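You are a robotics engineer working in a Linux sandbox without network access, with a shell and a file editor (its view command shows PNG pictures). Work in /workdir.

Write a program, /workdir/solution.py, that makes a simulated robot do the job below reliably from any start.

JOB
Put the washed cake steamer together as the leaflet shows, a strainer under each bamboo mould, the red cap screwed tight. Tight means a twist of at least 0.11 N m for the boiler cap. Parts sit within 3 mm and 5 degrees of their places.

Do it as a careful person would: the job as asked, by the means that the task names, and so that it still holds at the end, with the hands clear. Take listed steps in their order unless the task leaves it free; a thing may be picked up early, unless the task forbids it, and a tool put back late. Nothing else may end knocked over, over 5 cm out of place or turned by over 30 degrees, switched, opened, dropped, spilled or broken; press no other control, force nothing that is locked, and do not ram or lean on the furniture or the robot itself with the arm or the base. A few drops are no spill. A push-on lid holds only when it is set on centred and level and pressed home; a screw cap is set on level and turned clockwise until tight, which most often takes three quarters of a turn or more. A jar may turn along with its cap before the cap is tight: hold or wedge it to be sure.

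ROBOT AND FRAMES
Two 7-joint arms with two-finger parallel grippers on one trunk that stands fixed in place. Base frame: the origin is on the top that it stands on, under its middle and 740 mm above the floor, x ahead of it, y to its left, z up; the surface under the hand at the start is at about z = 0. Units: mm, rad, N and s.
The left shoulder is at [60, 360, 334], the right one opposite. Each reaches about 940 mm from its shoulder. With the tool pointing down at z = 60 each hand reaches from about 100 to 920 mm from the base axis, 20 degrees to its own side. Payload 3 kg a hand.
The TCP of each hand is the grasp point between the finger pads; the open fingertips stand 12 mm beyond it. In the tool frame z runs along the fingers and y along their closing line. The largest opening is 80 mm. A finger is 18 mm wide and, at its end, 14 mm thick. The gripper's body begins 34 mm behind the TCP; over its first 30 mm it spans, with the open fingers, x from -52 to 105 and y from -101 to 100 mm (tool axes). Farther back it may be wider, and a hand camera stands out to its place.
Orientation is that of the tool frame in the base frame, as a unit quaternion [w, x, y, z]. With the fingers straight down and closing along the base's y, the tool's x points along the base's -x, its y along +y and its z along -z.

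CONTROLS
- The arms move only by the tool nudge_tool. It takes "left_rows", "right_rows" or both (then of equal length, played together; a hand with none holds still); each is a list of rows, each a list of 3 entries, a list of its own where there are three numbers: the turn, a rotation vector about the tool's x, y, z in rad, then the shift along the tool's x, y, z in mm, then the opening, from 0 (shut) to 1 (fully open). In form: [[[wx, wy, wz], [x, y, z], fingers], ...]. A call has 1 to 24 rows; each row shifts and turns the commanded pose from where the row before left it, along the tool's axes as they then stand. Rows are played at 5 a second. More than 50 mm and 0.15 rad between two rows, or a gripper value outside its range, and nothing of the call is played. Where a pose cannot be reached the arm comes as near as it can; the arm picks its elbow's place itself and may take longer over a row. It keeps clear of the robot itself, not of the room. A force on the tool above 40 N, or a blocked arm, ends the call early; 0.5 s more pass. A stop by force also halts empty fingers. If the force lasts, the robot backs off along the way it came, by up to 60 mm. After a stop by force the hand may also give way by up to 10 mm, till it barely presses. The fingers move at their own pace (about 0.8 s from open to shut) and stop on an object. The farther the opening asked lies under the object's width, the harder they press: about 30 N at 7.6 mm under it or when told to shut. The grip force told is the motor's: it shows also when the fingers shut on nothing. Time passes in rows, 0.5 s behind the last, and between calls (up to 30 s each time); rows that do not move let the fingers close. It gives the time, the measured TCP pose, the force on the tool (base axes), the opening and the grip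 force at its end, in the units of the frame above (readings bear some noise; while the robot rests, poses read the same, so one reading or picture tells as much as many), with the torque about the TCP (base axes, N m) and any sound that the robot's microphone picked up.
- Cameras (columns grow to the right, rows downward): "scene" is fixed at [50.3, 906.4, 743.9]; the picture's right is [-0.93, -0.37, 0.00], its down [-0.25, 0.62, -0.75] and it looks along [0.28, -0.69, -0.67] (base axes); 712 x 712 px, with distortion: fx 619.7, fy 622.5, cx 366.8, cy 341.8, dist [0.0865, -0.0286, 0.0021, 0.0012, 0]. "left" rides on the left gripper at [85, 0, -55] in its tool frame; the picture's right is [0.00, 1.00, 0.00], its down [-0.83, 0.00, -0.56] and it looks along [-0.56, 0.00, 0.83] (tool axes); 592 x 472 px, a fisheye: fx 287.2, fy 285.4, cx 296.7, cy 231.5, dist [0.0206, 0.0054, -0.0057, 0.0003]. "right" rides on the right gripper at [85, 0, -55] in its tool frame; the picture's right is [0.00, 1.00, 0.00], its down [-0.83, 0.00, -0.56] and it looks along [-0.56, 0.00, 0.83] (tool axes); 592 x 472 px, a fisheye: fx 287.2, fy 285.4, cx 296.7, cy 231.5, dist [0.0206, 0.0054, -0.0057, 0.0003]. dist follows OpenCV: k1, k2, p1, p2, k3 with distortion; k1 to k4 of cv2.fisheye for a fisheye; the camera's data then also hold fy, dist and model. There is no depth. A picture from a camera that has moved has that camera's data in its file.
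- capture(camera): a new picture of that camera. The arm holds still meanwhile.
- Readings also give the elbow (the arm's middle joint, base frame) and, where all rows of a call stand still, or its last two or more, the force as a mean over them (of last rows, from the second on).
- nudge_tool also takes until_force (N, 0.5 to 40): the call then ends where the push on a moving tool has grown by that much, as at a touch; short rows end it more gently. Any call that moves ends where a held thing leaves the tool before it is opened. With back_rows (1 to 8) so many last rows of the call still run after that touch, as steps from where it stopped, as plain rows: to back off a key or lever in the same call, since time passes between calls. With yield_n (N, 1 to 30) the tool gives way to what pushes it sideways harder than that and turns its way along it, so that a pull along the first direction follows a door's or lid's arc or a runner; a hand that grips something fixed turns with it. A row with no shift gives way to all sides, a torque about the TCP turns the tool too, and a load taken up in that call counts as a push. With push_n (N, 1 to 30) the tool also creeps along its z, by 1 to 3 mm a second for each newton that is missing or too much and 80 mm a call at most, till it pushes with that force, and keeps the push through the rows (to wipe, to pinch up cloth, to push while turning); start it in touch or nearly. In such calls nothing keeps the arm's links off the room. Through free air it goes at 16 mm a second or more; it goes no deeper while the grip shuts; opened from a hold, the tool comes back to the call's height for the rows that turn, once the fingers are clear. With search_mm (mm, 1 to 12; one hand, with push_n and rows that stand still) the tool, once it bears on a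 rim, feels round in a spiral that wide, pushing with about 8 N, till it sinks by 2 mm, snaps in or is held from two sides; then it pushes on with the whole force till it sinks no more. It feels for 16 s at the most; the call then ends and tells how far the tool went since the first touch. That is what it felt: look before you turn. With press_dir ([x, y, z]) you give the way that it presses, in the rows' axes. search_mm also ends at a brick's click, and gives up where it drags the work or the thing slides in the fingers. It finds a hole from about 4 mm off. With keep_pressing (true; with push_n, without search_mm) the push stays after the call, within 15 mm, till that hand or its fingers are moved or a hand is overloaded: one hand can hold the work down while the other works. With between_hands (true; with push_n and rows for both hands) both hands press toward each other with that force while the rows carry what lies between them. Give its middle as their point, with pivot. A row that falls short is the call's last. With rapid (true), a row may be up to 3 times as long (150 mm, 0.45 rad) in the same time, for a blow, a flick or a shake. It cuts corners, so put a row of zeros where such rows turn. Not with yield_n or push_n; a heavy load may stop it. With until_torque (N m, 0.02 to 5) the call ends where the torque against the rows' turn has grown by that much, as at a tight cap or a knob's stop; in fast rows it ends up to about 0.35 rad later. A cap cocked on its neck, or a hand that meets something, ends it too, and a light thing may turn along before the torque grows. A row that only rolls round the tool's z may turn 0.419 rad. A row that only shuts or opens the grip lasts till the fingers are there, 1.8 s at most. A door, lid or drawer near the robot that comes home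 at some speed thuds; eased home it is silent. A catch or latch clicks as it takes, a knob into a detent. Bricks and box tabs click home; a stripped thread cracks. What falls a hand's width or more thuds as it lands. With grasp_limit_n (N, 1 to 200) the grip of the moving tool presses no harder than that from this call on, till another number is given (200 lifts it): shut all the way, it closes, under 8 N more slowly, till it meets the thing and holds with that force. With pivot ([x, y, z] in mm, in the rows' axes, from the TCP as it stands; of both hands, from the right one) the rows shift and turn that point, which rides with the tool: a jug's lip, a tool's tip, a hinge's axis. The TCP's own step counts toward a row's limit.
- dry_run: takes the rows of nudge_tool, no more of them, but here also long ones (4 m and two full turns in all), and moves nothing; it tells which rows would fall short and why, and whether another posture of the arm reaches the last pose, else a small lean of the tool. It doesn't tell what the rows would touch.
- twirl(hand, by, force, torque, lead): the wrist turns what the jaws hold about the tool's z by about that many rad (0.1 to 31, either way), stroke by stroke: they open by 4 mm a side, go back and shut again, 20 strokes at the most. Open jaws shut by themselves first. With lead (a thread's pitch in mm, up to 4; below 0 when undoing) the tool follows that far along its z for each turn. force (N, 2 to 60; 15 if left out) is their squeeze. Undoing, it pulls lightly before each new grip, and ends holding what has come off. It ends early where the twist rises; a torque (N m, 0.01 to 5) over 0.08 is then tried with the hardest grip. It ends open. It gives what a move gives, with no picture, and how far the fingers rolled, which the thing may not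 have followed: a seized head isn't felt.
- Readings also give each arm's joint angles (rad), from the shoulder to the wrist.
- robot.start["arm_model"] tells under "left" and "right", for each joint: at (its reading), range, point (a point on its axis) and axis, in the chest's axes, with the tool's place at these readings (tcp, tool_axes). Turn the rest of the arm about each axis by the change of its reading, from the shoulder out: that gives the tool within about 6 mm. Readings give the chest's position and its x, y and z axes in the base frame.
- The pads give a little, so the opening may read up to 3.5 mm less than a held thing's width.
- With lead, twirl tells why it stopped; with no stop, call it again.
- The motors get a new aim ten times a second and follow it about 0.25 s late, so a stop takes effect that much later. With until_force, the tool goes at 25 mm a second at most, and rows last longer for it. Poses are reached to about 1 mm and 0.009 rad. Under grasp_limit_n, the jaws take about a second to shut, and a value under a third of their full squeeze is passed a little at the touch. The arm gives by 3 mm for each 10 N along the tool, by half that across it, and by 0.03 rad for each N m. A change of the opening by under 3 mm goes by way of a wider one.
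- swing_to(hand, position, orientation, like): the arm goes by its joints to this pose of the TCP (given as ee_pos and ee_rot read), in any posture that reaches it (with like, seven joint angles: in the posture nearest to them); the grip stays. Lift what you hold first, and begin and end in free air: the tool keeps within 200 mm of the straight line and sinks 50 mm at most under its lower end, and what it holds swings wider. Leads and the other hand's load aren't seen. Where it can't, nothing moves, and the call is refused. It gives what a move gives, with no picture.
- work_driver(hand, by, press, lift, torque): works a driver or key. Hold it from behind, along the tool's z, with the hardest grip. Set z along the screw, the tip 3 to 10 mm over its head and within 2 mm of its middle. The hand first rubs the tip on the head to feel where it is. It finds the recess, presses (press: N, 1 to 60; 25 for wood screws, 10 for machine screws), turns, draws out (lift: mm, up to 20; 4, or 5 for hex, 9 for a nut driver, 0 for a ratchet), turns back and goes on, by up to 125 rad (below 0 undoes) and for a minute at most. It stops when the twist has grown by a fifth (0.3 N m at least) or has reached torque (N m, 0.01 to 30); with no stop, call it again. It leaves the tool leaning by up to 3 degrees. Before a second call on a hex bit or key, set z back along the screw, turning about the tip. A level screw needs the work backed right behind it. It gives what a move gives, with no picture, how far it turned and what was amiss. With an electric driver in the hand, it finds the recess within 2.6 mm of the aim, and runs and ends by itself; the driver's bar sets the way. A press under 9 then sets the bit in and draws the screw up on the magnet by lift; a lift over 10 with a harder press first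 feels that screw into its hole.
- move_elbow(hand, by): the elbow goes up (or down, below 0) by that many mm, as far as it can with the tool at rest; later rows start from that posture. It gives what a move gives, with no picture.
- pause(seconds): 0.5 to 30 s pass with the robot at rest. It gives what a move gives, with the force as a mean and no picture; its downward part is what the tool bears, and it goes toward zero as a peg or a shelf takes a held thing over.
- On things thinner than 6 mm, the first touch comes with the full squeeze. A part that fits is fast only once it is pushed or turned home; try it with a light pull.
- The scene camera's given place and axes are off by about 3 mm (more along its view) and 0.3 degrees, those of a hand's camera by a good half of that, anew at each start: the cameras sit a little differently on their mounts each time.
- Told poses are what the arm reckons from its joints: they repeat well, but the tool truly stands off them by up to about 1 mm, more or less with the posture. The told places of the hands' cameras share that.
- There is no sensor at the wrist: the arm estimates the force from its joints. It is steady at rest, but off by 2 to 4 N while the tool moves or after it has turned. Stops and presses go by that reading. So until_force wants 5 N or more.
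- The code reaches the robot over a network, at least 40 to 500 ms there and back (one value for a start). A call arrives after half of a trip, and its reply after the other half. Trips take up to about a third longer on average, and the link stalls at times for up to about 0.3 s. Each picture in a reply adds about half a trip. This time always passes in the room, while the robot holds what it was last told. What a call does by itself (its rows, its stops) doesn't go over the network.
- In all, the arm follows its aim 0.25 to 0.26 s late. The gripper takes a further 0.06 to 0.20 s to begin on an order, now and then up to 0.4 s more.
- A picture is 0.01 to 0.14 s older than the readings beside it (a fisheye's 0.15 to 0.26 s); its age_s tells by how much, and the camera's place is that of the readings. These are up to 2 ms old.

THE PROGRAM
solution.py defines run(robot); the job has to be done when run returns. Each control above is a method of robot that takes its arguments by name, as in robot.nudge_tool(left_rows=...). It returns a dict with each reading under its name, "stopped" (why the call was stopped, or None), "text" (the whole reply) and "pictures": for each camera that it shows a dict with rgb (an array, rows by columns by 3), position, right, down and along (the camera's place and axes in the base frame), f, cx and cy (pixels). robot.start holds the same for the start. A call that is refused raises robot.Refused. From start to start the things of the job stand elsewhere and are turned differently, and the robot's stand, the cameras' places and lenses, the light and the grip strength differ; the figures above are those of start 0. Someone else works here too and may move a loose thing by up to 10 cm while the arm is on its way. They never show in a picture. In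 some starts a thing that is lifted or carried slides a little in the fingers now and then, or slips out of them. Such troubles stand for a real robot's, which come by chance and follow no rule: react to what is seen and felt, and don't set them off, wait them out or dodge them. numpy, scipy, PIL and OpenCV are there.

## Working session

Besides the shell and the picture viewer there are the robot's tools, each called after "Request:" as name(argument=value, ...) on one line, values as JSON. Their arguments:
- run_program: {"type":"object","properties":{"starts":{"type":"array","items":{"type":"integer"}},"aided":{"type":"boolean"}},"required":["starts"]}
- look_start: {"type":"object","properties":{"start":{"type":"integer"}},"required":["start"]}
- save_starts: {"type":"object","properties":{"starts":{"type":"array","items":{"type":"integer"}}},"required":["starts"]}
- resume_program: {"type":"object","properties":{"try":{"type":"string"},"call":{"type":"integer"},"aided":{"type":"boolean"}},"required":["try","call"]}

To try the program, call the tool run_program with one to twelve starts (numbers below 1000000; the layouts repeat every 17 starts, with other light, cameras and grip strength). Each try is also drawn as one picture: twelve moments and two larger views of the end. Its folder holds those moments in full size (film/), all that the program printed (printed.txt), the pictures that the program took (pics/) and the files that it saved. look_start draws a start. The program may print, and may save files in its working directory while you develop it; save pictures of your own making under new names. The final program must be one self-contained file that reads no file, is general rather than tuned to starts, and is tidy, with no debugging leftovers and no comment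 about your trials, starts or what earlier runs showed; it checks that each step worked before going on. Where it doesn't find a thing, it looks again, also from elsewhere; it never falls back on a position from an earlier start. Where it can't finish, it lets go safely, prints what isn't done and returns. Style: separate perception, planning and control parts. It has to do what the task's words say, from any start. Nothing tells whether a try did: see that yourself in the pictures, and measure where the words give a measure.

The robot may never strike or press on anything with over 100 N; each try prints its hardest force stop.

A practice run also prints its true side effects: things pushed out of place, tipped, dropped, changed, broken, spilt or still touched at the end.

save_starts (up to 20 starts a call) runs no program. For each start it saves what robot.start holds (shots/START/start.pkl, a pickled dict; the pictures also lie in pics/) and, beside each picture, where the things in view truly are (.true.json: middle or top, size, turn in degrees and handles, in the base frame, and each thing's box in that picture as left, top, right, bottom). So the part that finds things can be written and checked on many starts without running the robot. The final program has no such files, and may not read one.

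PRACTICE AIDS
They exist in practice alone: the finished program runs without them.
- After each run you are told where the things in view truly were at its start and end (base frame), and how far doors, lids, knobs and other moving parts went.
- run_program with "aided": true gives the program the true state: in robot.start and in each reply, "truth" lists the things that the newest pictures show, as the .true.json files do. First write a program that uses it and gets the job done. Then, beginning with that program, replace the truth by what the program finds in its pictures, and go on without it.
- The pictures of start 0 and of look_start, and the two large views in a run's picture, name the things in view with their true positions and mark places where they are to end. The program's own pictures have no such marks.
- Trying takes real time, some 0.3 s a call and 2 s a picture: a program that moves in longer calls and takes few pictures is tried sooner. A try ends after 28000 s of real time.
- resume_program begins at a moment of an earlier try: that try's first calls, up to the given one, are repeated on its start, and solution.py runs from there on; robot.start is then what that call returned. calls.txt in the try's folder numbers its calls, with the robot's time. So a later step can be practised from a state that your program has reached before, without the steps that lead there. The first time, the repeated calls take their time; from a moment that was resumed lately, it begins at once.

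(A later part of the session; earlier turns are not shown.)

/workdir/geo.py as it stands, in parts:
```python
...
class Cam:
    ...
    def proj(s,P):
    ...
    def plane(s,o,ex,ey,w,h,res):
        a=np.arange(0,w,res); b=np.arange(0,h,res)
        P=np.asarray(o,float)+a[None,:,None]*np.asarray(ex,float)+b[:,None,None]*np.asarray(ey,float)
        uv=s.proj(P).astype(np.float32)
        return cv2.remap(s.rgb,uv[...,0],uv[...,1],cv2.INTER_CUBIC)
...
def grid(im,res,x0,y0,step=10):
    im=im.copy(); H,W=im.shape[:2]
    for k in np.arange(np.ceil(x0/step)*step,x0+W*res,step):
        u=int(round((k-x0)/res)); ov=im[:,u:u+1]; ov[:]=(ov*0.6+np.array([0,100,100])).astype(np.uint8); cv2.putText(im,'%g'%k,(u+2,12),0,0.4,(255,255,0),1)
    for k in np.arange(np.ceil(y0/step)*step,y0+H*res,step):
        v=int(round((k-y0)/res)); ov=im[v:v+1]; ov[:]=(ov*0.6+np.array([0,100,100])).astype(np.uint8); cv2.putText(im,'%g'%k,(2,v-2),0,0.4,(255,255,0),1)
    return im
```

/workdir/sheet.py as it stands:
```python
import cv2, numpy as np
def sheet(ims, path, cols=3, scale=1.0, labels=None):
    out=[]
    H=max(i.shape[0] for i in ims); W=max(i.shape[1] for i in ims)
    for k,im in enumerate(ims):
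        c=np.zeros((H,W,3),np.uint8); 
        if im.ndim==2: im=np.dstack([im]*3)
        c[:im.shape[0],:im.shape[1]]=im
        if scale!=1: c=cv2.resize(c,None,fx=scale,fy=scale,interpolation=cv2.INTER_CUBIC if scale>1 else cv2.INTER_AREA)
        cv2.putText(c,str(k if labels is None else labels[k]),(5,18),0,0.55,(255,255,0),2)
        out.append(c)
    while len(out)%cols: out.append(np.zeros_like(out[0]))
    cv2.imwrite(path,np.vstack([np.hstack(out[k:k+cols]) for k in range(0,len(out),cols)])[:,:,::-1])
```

```bash
cd /workdir; mkdir -p src; cat > src/20_arm.py <<'EOF'
# ======================================================================================
# Planning: the arms
# ======================================================================================

def hand_balls(width):
    """Balls (x, y, z, radius) that cover the gripper, in the tool frame; the fingers come last."""
    balls = [(x, y, -44, 10) for x in (-12, 12) for y in np.linspace(-90, 90, 11)]
    balls += [(0, y, z, 23) for y in np.linspace(-80, 80, 7) for z in (-62, -86)]
    balls += [(0, y, -104, 14) for y in (-88, -60, 60, 88)]
    balls += [(-43, y, z, 11) for y in (-9, 9) for z in (-53, -64, -75)]
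    balls += [(94, y, -64, 21) for y in (-6, 6)] + [(70, 0, -77, 8), (55, 0, -83, 8), (40, 0, -89, 8)]
    for side in (-1, 1):
        y = width / 2
        balls += [(x, side * (y + 7), z, 7) for x in (-3, 3) for z in (5, -2)]
        balls += [(0, side * (y + 14), -14, 10), (0, side * (y + 17), -27, 11)]
    return np.array(balls, float)


class Arm:
    """Kinematics and bulk of one arm. Joint angles are in the arm's own convention, see from_reading."""

    LINKS = ((0, 0, 0), (0, 0, -1), (0, 316, 1), (82.5, 0, 1), (-82.5, 384, -1), (0, 0, 1), (88, 0, 1))
    TOOL_LENGTH = 207.0
    CONVENTION = {"left": ((-1, 1, -1, -1, -1, -1, -1), -1), "right": ((1, 1, 1, -1, 1, -1, 1), 1)}
    # link, x, y, z, radius; link 0 is the fixed foot
    BALLS = np.array([
        (0, 0, 0, -295, 72), (0, 0, 0, -240, 64), (0, -50, 35, -290, 62), (0, -50, -35, -290, 62),
        (0, -100, 35, -290, 60), (0, -100, -35, -290, 60),
        (1, 0, 0, -190, 60), (1, 0, -10, -140, 60), (1, 0, -45, -80, 58), (1, 0, -70, 0, 58), (1, 0, -25, 0, 60),
        (2, 0, 0, 25, 60), (2, 0, 0, 70, 58), (2, 0, -80, 45, 58), (2, 0, -135, 10, 60), (2, 0, -185, 0, 60),
        (3, 0, 0, -100, 60), (3, 20, 15, -55, 56), (3, 82, 60, 0, 54), (3, 82, 20, 0, 54),
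        (4, 0, 0, 20, 54), (4, 0, 0, 60, 54), (4, -55, 55, 25, 54), (4, -82, 100, 0, 58),
        (5, 0, 0, -225, 58), (5, 0, 35, -185, 48), (5, 0, 68, -140, 36), (5, 0, 82, -100, 34), (5, 0, 86, -60, 34),
        (5, 0, 78, 0, 50), (5, 0, 35, 0, 50),
        (6, 0, 0, 5, 50), (6, 45, 5, 5, 48), (6, 88, 35, 0, 48), (6, 88, -10, 0, 48),
        (7, 0, 0, 75, 46), (7, 35, 35, 82, 28), (7, 52, 52, 84, 20)], float)

    def __init__(self, side, model, chest):
        sign, mirror = self.CONVENTION[side]
        self.side = side
        self.sign = np.array(sign, float)
        self.zero = np.array([0, 0, 0, 0, 0, np.pi, mirror * np.pi / 4])
        self.shoulder = np.array(model["point"][0], float) + chest
        self.tool = pose([0, 0, self.TOOL_LENGTH], turn_z(mirror * 0.75 * np.pi))
        self.low, self.high = np.sort(self.from_reading(np.array(model["range"]).T), axis=0)
        self.link = self.BALLS[:, 0].astype(int)

    def from_reading(self, angles):
        return self.sign * np.asarray(angles, float) + self.zero

    def to_reading(self, q):
        return (q - self.zero) * self.sign

    def step(self, index, angle):
        offset, length, twist = self.LINKS[index]
        c, s, flat = np.cos(angle), np.sin(angle), 1 - abs(twist)
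        T = np.zeros(np.shape(angle) + (4, 4))
        T[..., 0, 0], T[..., 0, 1], T[..., 0, 3] = c, -s, offset
        T[..., 1, 0], T[..., 1, 1], T[..., 1, 2], T[..., 1, 3] = s * flat, c * flat, -twist, -twist * length
        T[..., 2, 0], T[..., 2, 1], T[..., 2, 2], T[..., 2, 3] = s * twist, c * twist, flat, flat * length
        T[..., 3, 3] = 1
        return T

    def frames(self, q):
        """The foot, the seven links and the tool, for any array of postures."""
        q = np.asarray(q, float)
        chain = [np.broadcast_to(pose(self.shoulder), q.shape[:-1] + (4, 4))]
        for index in range(7):
            chain.append(chain[-1] @ self.step(index, q[..., index]))
        return np.stack(chain + [chain[-1] @ self.tool], axis=-3)

    def tool_pose(self, q):
        return self.frames(q)[..., 8, :, :]

    def ball_centres(self, frames):
        at = frames[..., self.link, :3, :]
        return np.einsum("...ij,...j->...i", at[..., :3], self.BALLS[:, 1:4]) + at[..., 3]

    def slack(self, q):
        """Angle from each posture to its nearest joint limit."""
        return np.minimum(q - self.low, self.high - q).min(-1)

    def postures(self, target, samples=72):
        """All postures that reach a tool pose, with the last joint sampled over its range."""
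        q7 = np.linspace(self.low[6], self.high[6], samples)
        wrist = target @ invert(self.tool) @ invert(self.step(6, q7))
        to_shoulder = np.einsum("nji,nj->ni", wrist[:, :3, :3], self.shoulder - wrist[:, :3, 3])
        offset, upper, lower = self.LINKS[3][0], self.LINKS[2][1], self.LINKS[4][1]
        a, b = np.hypot(offset, upper), np.hypot(offset, lower)
        with np.errstate(invalid="ignore"):
            inner = np.arccos((a * a + b * b - (to_shoulder ** 2).sum(1)) / (2 * a * b))
            q4 = inner + np.arctan2(upper, offset) + np.arctan2(lower, offset) - 2 * np.pi
            across = offset - offset * np.cos(q4) - upper * np.sin(q4)
            along = offset * np.sin(q4) - upper * np.cos(q4) - lower
            first = np.arcsin(to_shoulder[:, 2] / across)
        found = []
        for q5 in (first, wrap(np.pi - first)):
            q6 = np.arctan2(along, across * np.cos(q5)) - np.arctan2(to_shoulder[:, 1], to_shoulder[:, 0])
            q6 = wrap(q6 - 1.87) + 1.87
            R = (wrist @ invert(self.step(3, q4) @ self.step(4, q5) @ self.step(5, q6)))[:, :3, :3]
            for flip in (1, -1):
                q1 = np.arctan2(flip * R[:, 1, 2], flip * R[:, 0, 2])
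                q2 = flip * np.arccos(np.clip(R[:, 2, 2], -1, 1))
                q3 = np.arctan2(flip * R[:, 2, 1], -flip * R[:, 2, 0])
                found.append(np.stack([q1, q2, q3, q4, q5, q6, q7], 1))
        found = np.concatenate(found)
        found = found[np.isfinite(found).all(1)]
        return found[self.slack(found) > 0]

    def track(self, q, targets):
        """Postures along a list of tool poses, with the least joint motion; and how far they fall short (mm)."""
        path, short = [], 0.0
        for target in targets:
            for _ in range(3):
                frames = self.frames(q)
                axes, points, tool = frames[..., 1:8, :3, 2], frames[..., 1:8, :3, 3], frames[..., 8, :, :]
                J = np.concatenate([np.cross(axes, tool[..., None, :3, 3] - points), 300 * axes], -1)
                spin = 0.5 * np.cross(tool[..., :3, :3], target[..., :3, :3], axis=-2).sum(-1)
                error = np.concatenate([target[..., :3, 3] - tool[..., :3, 3], 300 * spin], -1)
                gain = np.linalg.solve(np.swapaxes(J, -1, -2) @ J + 25 * np.eye(6), error[..., None])
                q = np.clip(q + (J @ gain)[..., 0], self.low, self.high)
            short = np.maximum(short, np.linalg.norm(error, axis=-1))
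            path.append(q)
        return np.stack(path, -2), short

EOF
cat > src/00_head.py <<'EOF'
"""Assembles the putu cake steamer: cap, nozzle plate, four strainers, four bamboo moulds.

Units are mm, rad and N, in the robot's base frame. The file has four parts: geometry,
perception (what stands where), planning (postures and paths that touch nothing) and
control (moving, gripping, checking).
"""
import itertools
from dataclasses import dataclass, field

import cv2
import numpy as np
from scipy import ndimage
from scipy.sparse.csgraph import dijkstra
from scipy.spatial.transform import Rotation

# ======================================================================================
# Geometry
# ======================================================================================

UP = np.array([0.0, 0.0, 1.0])


def wrap(angle, period=2 * np.pi):
    return (angle + period / 2) % period - period / 2


def unit(vector):
    return vector / (np.linalg.norm(vector, axis=-1, keepdims=True) + 1e-12)


def turn(rotation_vector):
    return Rotation.from_rotvec(rotation_vector).as_matrix()


def turn_z(angle):
    return turn(angle * UP)


def pose(position=(0, 0, 0), rotation=np.eye(3)):
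    T = np.eye(4)
    T[:3, :3], T[:3, 3] = rotation, position
    return T


def invert(T):
    inverse = np.zeros_like(T)
    inverse[..., :3, :3] = np.swapaxes(T[..., :3, :3], -1, -2)
    inverse[..., :3, 3] = -np.einsum("...ji,...j->...i", T[..., :3, :3], T[..., :3, 3])
    inverse[..., 3, 3] = 1
    return inverse


def carry(T, points):
    """Points given in the frame T (or in each of many frames), in T's parent frame."""
    return np.asarray(points, float) @ np.swapaxes(T[..., :3, :3], -1, -2) + T[..., None, :3, 3]


def shifted(T, offset):
    moved = np.array(T)
    moved[..., :3, 3] += offset
    return moved


def heading(T):
    return np.arctan2(T[1, 0], T[0, 0])


def lean(T):
    """Angle between the frame's z and the vertical."""
    return np.arccos(np.clip(T[2, 2], -1, 1))


def downward(yaw, pitch=0.0):
    """Tool orientation with the fingers down and closing level; a positive pitch raises the camera."""
    return turn_z(yaw) @ np.diag([-1.0, 1.0, -1.0]) @ turn([0, pitch, 0])


def between(start, end, count):
    """Poses along the straight way from start to end, without the start."""
    spin = Rotation.from_matrix(start[:3, :3].T @ end[:3, :3]).as_rotvec()
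    return [pose(start[:3, 3] + s * (end[:3, 3] - start[:3, 3]), start[:3, :3] @ turn(s * spin))
            for s in np.arange(1, count + 1) / count]


def separation(a, b):
    """Distance and angle between two poses."""
    return np.linalg.norm(a[:3, 3] - b[:3, 3]), Rotation.from_matrix(a[:3, :3].T @ b[:3, :3]).magnitude()

EOF
cat > t_arm.py <<'EOF'
exec(open('src/00_head.py').read()); exec(open('src/20_arm.py').read())
import pickle,re,time
from geo import *
np.set_printoptions(precision=3,suppress=True,linewidth=160)
d=pickle.load(open('shots/4/start.pkl','rb'))
A={h:Arm(h,d['arm_model'][h],np.array(d['chest position'])) for h in('left','right')}
a=A['right']; q=a.from_reading(d['right_joint angles']); T=a.tool_pose(q); t=time.time(); P=a.postures(T); print(len(P),time.time()-t,np.abs(a.tool_pose(P)-T).max(), np.abs(P-q).max(1).min())
prev={h:A[h].from_reading(d[h+'_joint angles']) for h in A}
for l in open('runs/005_start4/printed.txt'):
    m=re.match(r'go (\w+) \(.*?\) \S+ (\[.*?\]) (\[.*?\]) (\[.*?\])',l)
    if m:
        h=m[1]; a=A[h]; q=a.from_reading(eval(m[4]))
        p,short=a.track(prev[h],between(a.tool_pose(prev[h]),a.tool_pose(q),30))
        print(h,m[2],'real',a.to_reading(q),'err',a.to_reading(p[-1])-a.to_reading(q),'elbow err %.0f'%np.linalg.norm(a.frames(p[-1])[4,:3,3]-a.frames(q)[4,:3,3]),round(float(short),1)); prev[h]=q
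ims=[]
for i in [0,6,7,13,14,5]:
    d=pickle.load(open(f'shots/{i}/start.pkl','rb')); c=Cam(d['pictures']['scene']); im=c.rgb.copy()
    for h,a in A.items():
        F=a.frames(a.from_reading(d[h+'_joint angles'])); hb=hand_balls(80)
        for p,r in list(zip(a.ball_centres(F),a.BALLS[:,4]))+list(zip(carry(F[8],hb[:,:3]),hb[:,3])):
            v=unit(p-c.pos); e1=unit(np.cross(v,UP)); e2=np.cross(v,e1); t=np.linspace(0,6.29,24)[:,None]
            if (p-c.pos)@c.R[2]>0.6*np.linalg.norm(p-c.pos): cv2.polylines(im,[c.proj(p+r*(np.cos(t)*e1+np.sin(t)*e2)).astype(np.int32)],True,(255,0,0),1)
    ims.append(im)
sheet(ims,'my/a.png',3)
EOF
python3 t_arm.py
```

```text
46 0.0007956027984619141 3.410605131648481e-13 0.03349529441260943
left [431.4, 299.3, 299.6] real [ 0.295 -0.496 -0.131  2.651 -0.075  0.984  0.223] err [ 0.019 -0.001 -0.018 -0.    -0.01   0.001  0.008] elbow err 3 0.0
right [326.6, -267.7, 120.0] real [-0.52  -0.515  1.168  3.019  0.984  0.572 -0.309] err [ 0.721  0.209 -0.978  0.018 -0.828 -0.217  0.543] elbow err 133 41.5
right [326.9, -267.7, 17.9] real [-1.34  -0.648  2.131  2.829  1.695  0.545 -0.812] err [-0.659  0.293  0.553 -0.012 -0.121 -0.387 -0.047] elbow err 134 0.3
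right [326.8, -268.0, 169.9] real [-0.503 -0.881  1.103  2.998  1.007  0.955 -0.34 ] err [ 0.006  0.008 -0.007  0.001 -0.007 -0.007  0.005] elbow err 3 0.0
right [334.4, -74.7, 164.7] real [-0.553 -0.808  1.466  2.646  1.068  0.963  0.058] err [ 0.  0. -0.  0. -0. -0.  0.] elbow err 0 0.0
right [334.9, -75.5, 135.5] real [-0.635 -0.773  1.588  2.646  1.131  0.883  0.024] err [-0.    -0.01   0.    -0.001  0.007  0.008 -0.004] elbow err 3 0.0
right [335.1, -74.3, 200.4] real [-0.305 -0.525  1.175  2.67   0.693  0.82   0.3  ] err [-0.176 -0.31   0.159 -0.039  0.296  0.229 -0.205] elbow err 105 0.0
right [380.8, -300.3, 281.7] real [-0.417 -0.771  0.604  2.794  0.469  1.072 -0.199] err [ 0.011  0.005 -0.01   0.001 -0.009 -0.004  0.007] elbow err 3 0.0
left [375.7, 348.4, 119.5] real [ 0.192 -0.195 -0.19   2.99  -0.108  0.347  0.267] err [ 0.012 -0.    -0.015 -0.    -0.009  0.     0.006] elbow err 1 0.0
left [375.4, 348.5, 38.2] real [ 0.131  0.194 -0.019  2.934  0.274  0.016 -0.003] err [-0.013 -0.001  0.004  0.002 -0.033 -0.001  0.024] elbow err 2 0.0
left [375.5, 348.9, 169.5] real [ 0.262 -0.41  -0.281  2.974 -0.204  0.576  0.333] err [-0.039  0.004  0.049  0.001  0.036 -0.003 -0.024] elbow err 6 0.0
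left [334.3, 58.9, 168.9] real [ 0.963 -0.117 -0.134  2.697 -0.038  0.562 -0.714] err [ 0.033 -0.001 -0.034 -0.    -0.008  0.     0.005] elbow err 1 0.0
left [335.2, 61.2, 140.4] real [ 0.963 -0.037 -0.14   2.709  0.005  0.466 -0.745] err [ 0.003 -0.    -0.003  0.    -0.    -0.     0.   ] elbow err 0 0.0
left [335.6, 59.9, 219.9] real [ 0.941 -0.243 -0.119  2.66  -0.037  0.728 -0.721] err [ 0.012 -0.    -0.012 -0.    -0.004  0.     0.003] elbow err 1 0.0
left [334.7, 99.9, 219.5] real [ 0.668 -0.337  0.096  2.752  0.049  0.723  0.724] err [ 0.023  0.001 -0.025  0.    -0.012 -0.     0.009] elbow err 3 0.0
left [399.6, 299.8, 301.3] real [ 0.436 -0.628 -0.258  2.731 -0.169  1.028  0.312] err [-0.03   0.004  0.029  0.001  0.02  -0.003 -0.017] elbow err 6 0.0
right [249.6, -150.1, 260.3] real [ 0.042 -1.094  0.833  2.906  0.757  1.26   0.227] err [-0.006 -0.006  0.005 -0.001  0.006  0.005 -0.005] elbow err 3 0.0
right [188.9, -56.4, 160.4] real [ 0.056 -0.873  1.325  2.845  1.121  0.977  0.401] err [ 0.003  0.008 -0.003  0.001 -0.006 -0.007  0.003] elbow err 3 0.0
right [190.0, -57.0, 15.4] real [-0.585 -0.73   2.133  2.71   1.592  0.6    0.091] err [ 0.097 -0.117 -0.069  0.002  0.05   0.123  0.007] elbow err 43 0.0
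right [188.2, -57.5, 180.3] real [ 0.168 -0.798  1.178  2.857  0.962  0.932  0.497] err [-0.014 -0.023  0.015 -0.003  0.02   0.02  -0.014] elbow err 8 0.0
right [293.0, 3.0, 169.5] real [-0.457 -0.55   1.525  2.562  0.819  0.798  0.417] err [ 0.002  0.016 -0.002  0.002 -0.016 -0.01   0.011] elbow err 5 0.0
right [293.3, 2.4, 135.3] real [-0.606 -0.517  1.712  2.571  0.876  0.688  0.384] err [ 0.002 -0.01  -0.002 -0.001  0.011  0.007 -0.007] elbow err 3 0.0
right [292.9, 2.1, 201.3] real [-0.337 -0.574  1.372  2.555  0.768  0.874  0.445] err [-0.004 -0.01   0.004 -0.001  0.011  0.007 -0.007] elbow err 3 0.0
right [393.7, -383.2, 199.6] real [-0.651 -0.518  0.672  2.878  0.475  0.745 -0.414] err [-0.004 -0.001  0.004 -0.     0.003  0.001 -0.002] elbow err 1 0.0
right [397.0, -383.0, 62.1] real [-0.84   0.157  0.616  2.868 -0.606  0.168  0.37 ] err [ 0.003 -0.    -0.003  0.     0.003 -0.    -0.002] elbow err 0 0.0
right [395.1, -382.8, 229.6] real [-0.71  -0.632  0.707  2.838  0.518  0.887 -0.457] err [ 0.004  0.002 -0.004  0.    -0.003 -0.001  0.002] elbow err 1 0.0
right [294.2, 1.5, 229.4] real [-0.342 -0.754  1.318  2.519  0.866  1.056  0.367] err [ 0.003  0.007 -0.002  0.001 -0.006 -0.005  0.004] elbow err 2 0.0
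right [293.7, 1.6, 185.1] real [-0.429 -0.716  1.471  2.545  0.939  0.941  0.335] err [ 0.001  0.004 -0.     0.    -0.003 -0.003  0.002] elbow err 1 0.0
right [293.1, 1.9, 241.1] real [-0.319 -0.763  1.283  2.508  0.841  1.084  0.375] err [-0.003 -0.007  0.002 -0.001  0.006  0.005 -0.004] elbow err 2 0.0
```

View /workdir/my/a.png

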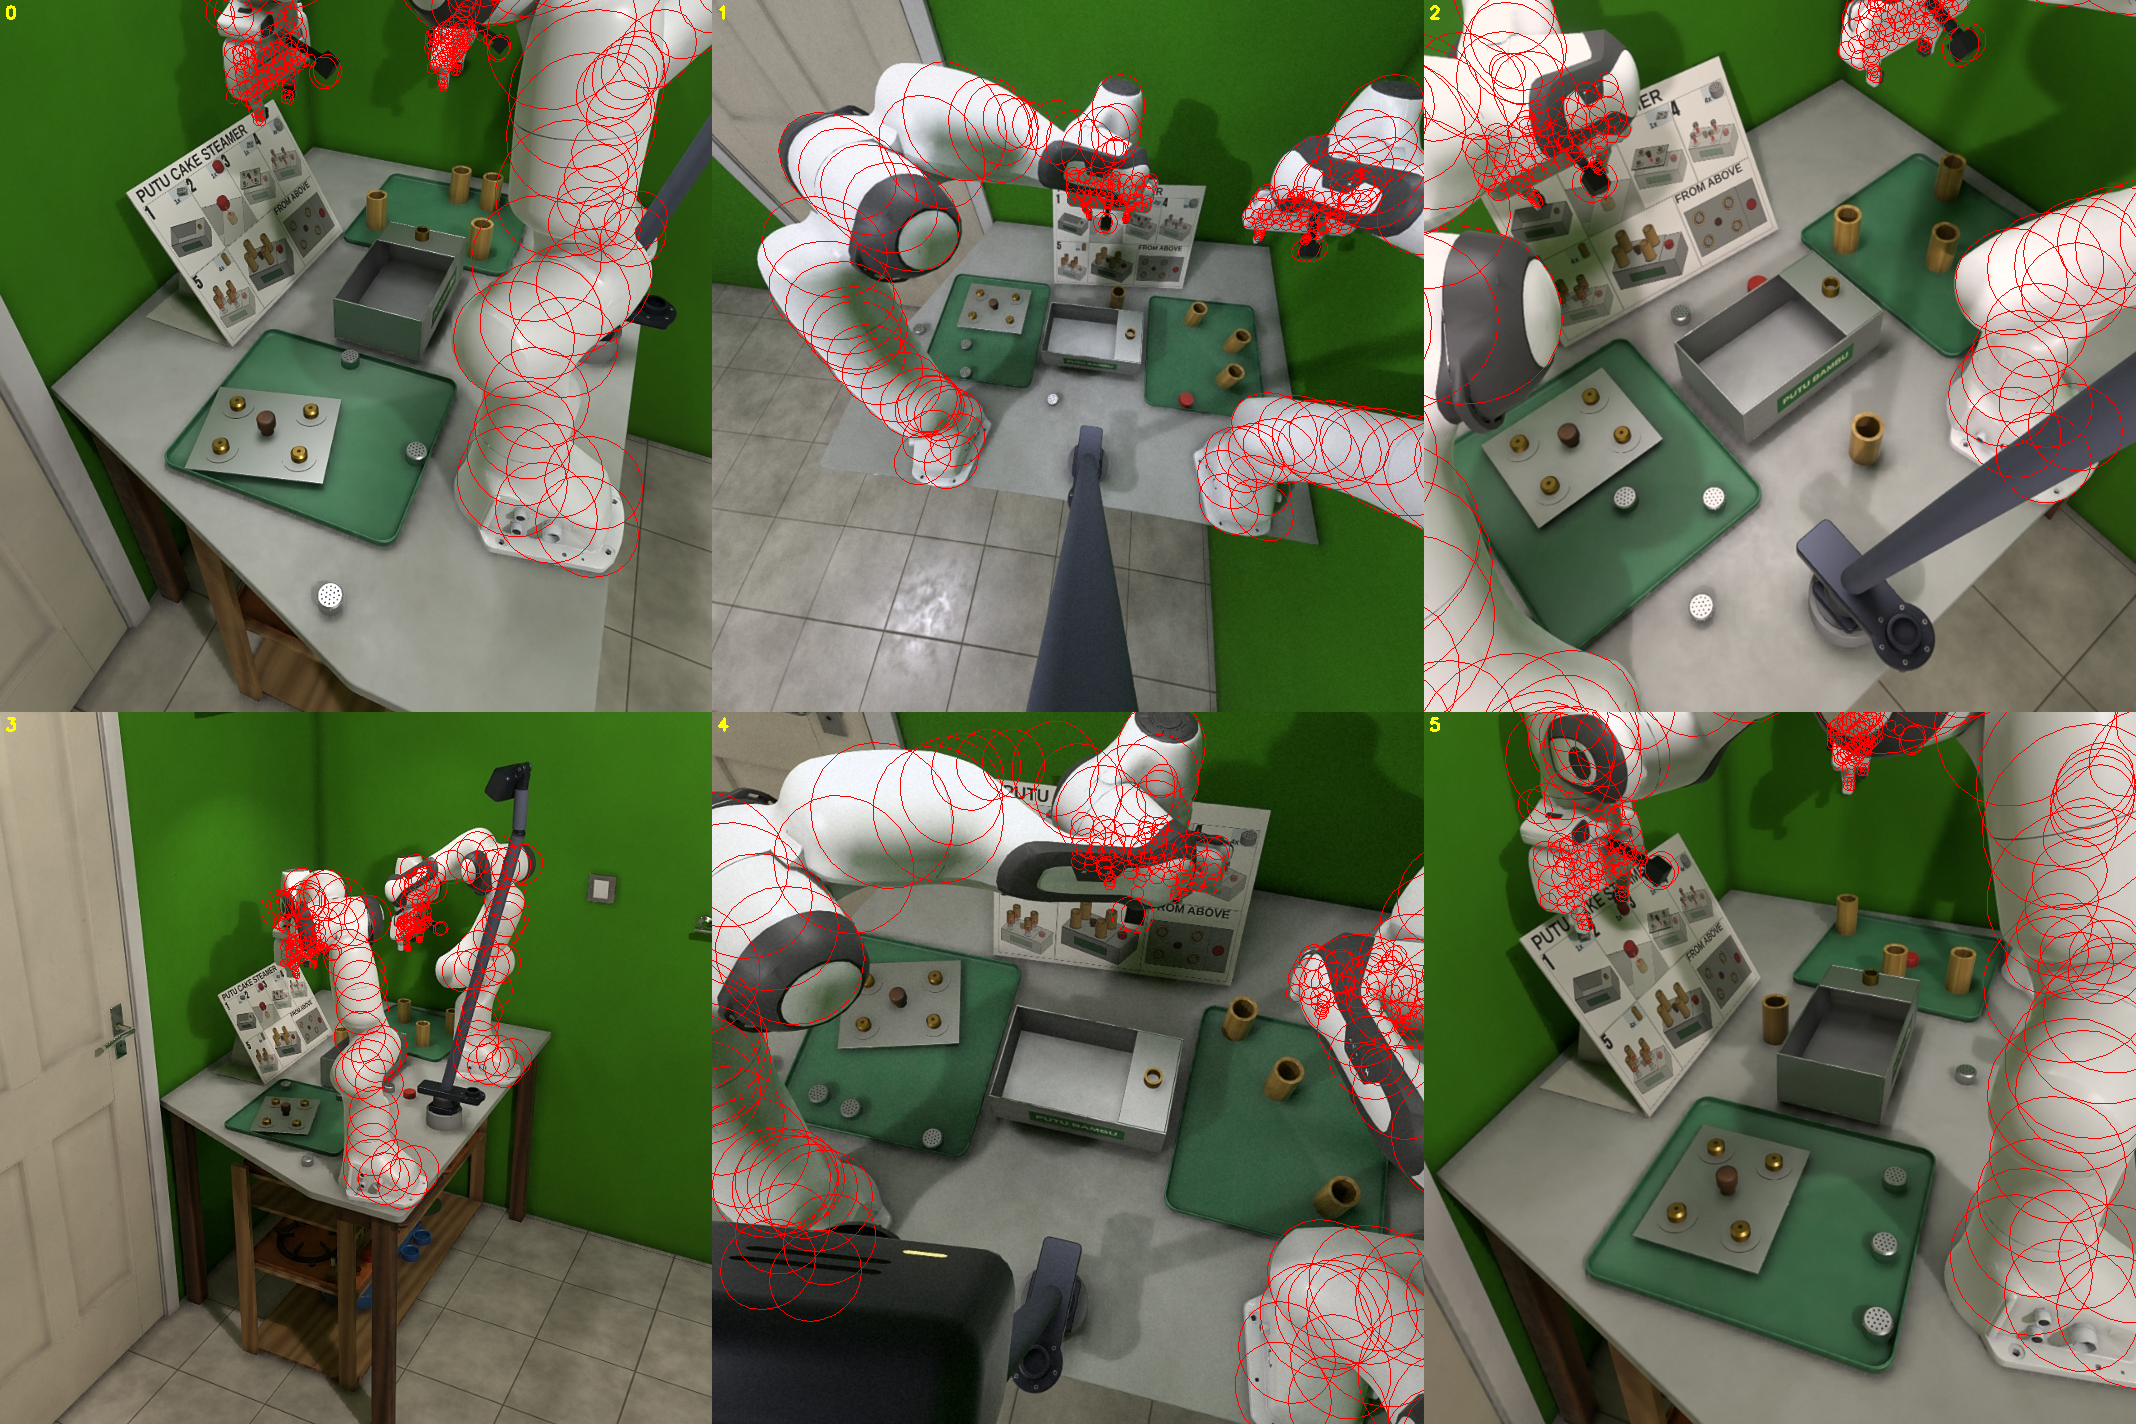

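```bash
cd /workdir; python3 - <<'EOF'
s=open('src/20_arm.py').read()
s=s.replace("""        self.link = self.BALLS[:, 0].astype(int)
""","""        self.link, self.radii = self.BALLS[:, 0].astype(int), self.BALLS[:, 4]
        sideways = np.isin(self.link, (2, 4, 6))[:, None]
        self.centres = self.BALLS[:, 1:4] * np.where(sideways, [1, 1, mirror], [1, mirror, 1])
""").replace("at[..., :3], self.BALLS[:, 1:4])","at[..., :3], self.centres)")
open('src/20_arm.py','w').write(s)
s=open('t_arm.py').read()
s=s[:s.index("a=A['right']")]+s[s.index("ims=[]"):].replace("[0,6,7,13,14,5]","[6,14,10,13]").replace("sheet(ims,'my/a.png',3)","sheet(ims,'my/a.png',2,1.3)")
open('t_arm.py','w').write(s)
EOF
python3 t_arm.py; cat > m3.py <<'EOF'
from geo import *
L=pickle.load(open('runs/004_start4/log.pkl','rb'))
C=[Cam(l[1]) for l in L]
S={i:Cam(pickle.load(open(f'shots/{i}/start.pkl','rb'))['pictures']['scene']) for i in range(17)}
a=grid(S[13].plane((-300,0,1000),(1,0,0),(0,0,-1),500,1050,1.0),1.0,-300,-1000,50)
b=grid(C[17].plane((-150,0,400),(1,0,0),(0,0,-1),300,450,0.5),0.5,-150,-400,20)
c=grid(S[10].plane((-150,-100,110),(1,0,0),(0,1,0),300,200,0.5),0.5,-150,-100,20)
d=grid(S[9].plane((-150,-100,110),(1,0,0),(0,1,0),300,200,0.5),0.5,-150,-100,20)
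sheet([a,b,np.vstack([c,d])],'my/b.png',3)
# leaflet corners in start 0 / 2 / 8 / 12
from scipy.spatial.transform import Rotation as Rot
import json
ims=[]
for i in [0,2,12,8]:
    t=[t for t in json.load(open(f'shots/{i}/pics/000_scene.true.json'))['things'] if 'leaflet' in t['name']][0]
    R=Rot.from_euler('z',t['yaw']+90,degrees=True).as_matrix(); c=np.array([*t['centre'][:2],0])
    im=cv2.resize(S[i].rgb,None,fx=2,fy=2,interpolation=cv2.INTER_CUBIC)
    for pts in ([[-96.5,-210,0],[-96.5,210,0],[90,210,265],[90,-210,265],[-96.5,-210,0]],[[-96.5,210,0],[96.5,210,0],[96.5,-210,0]]):
        P=np.concatenate([np.linspace(p,q,20) for p,q in zip(pts[:-1],pts[1:])])@R.T+c
        cv2.polylines(im,[(S[i].proj(P)*2+0.5).round().astype(np.int32)],False,(255,0,0),1)
    ims.append(im[:900,:800])
sheet(ims,'my/c.png',2)
EOF
python3 m3.py
```

```text
(no output)
```

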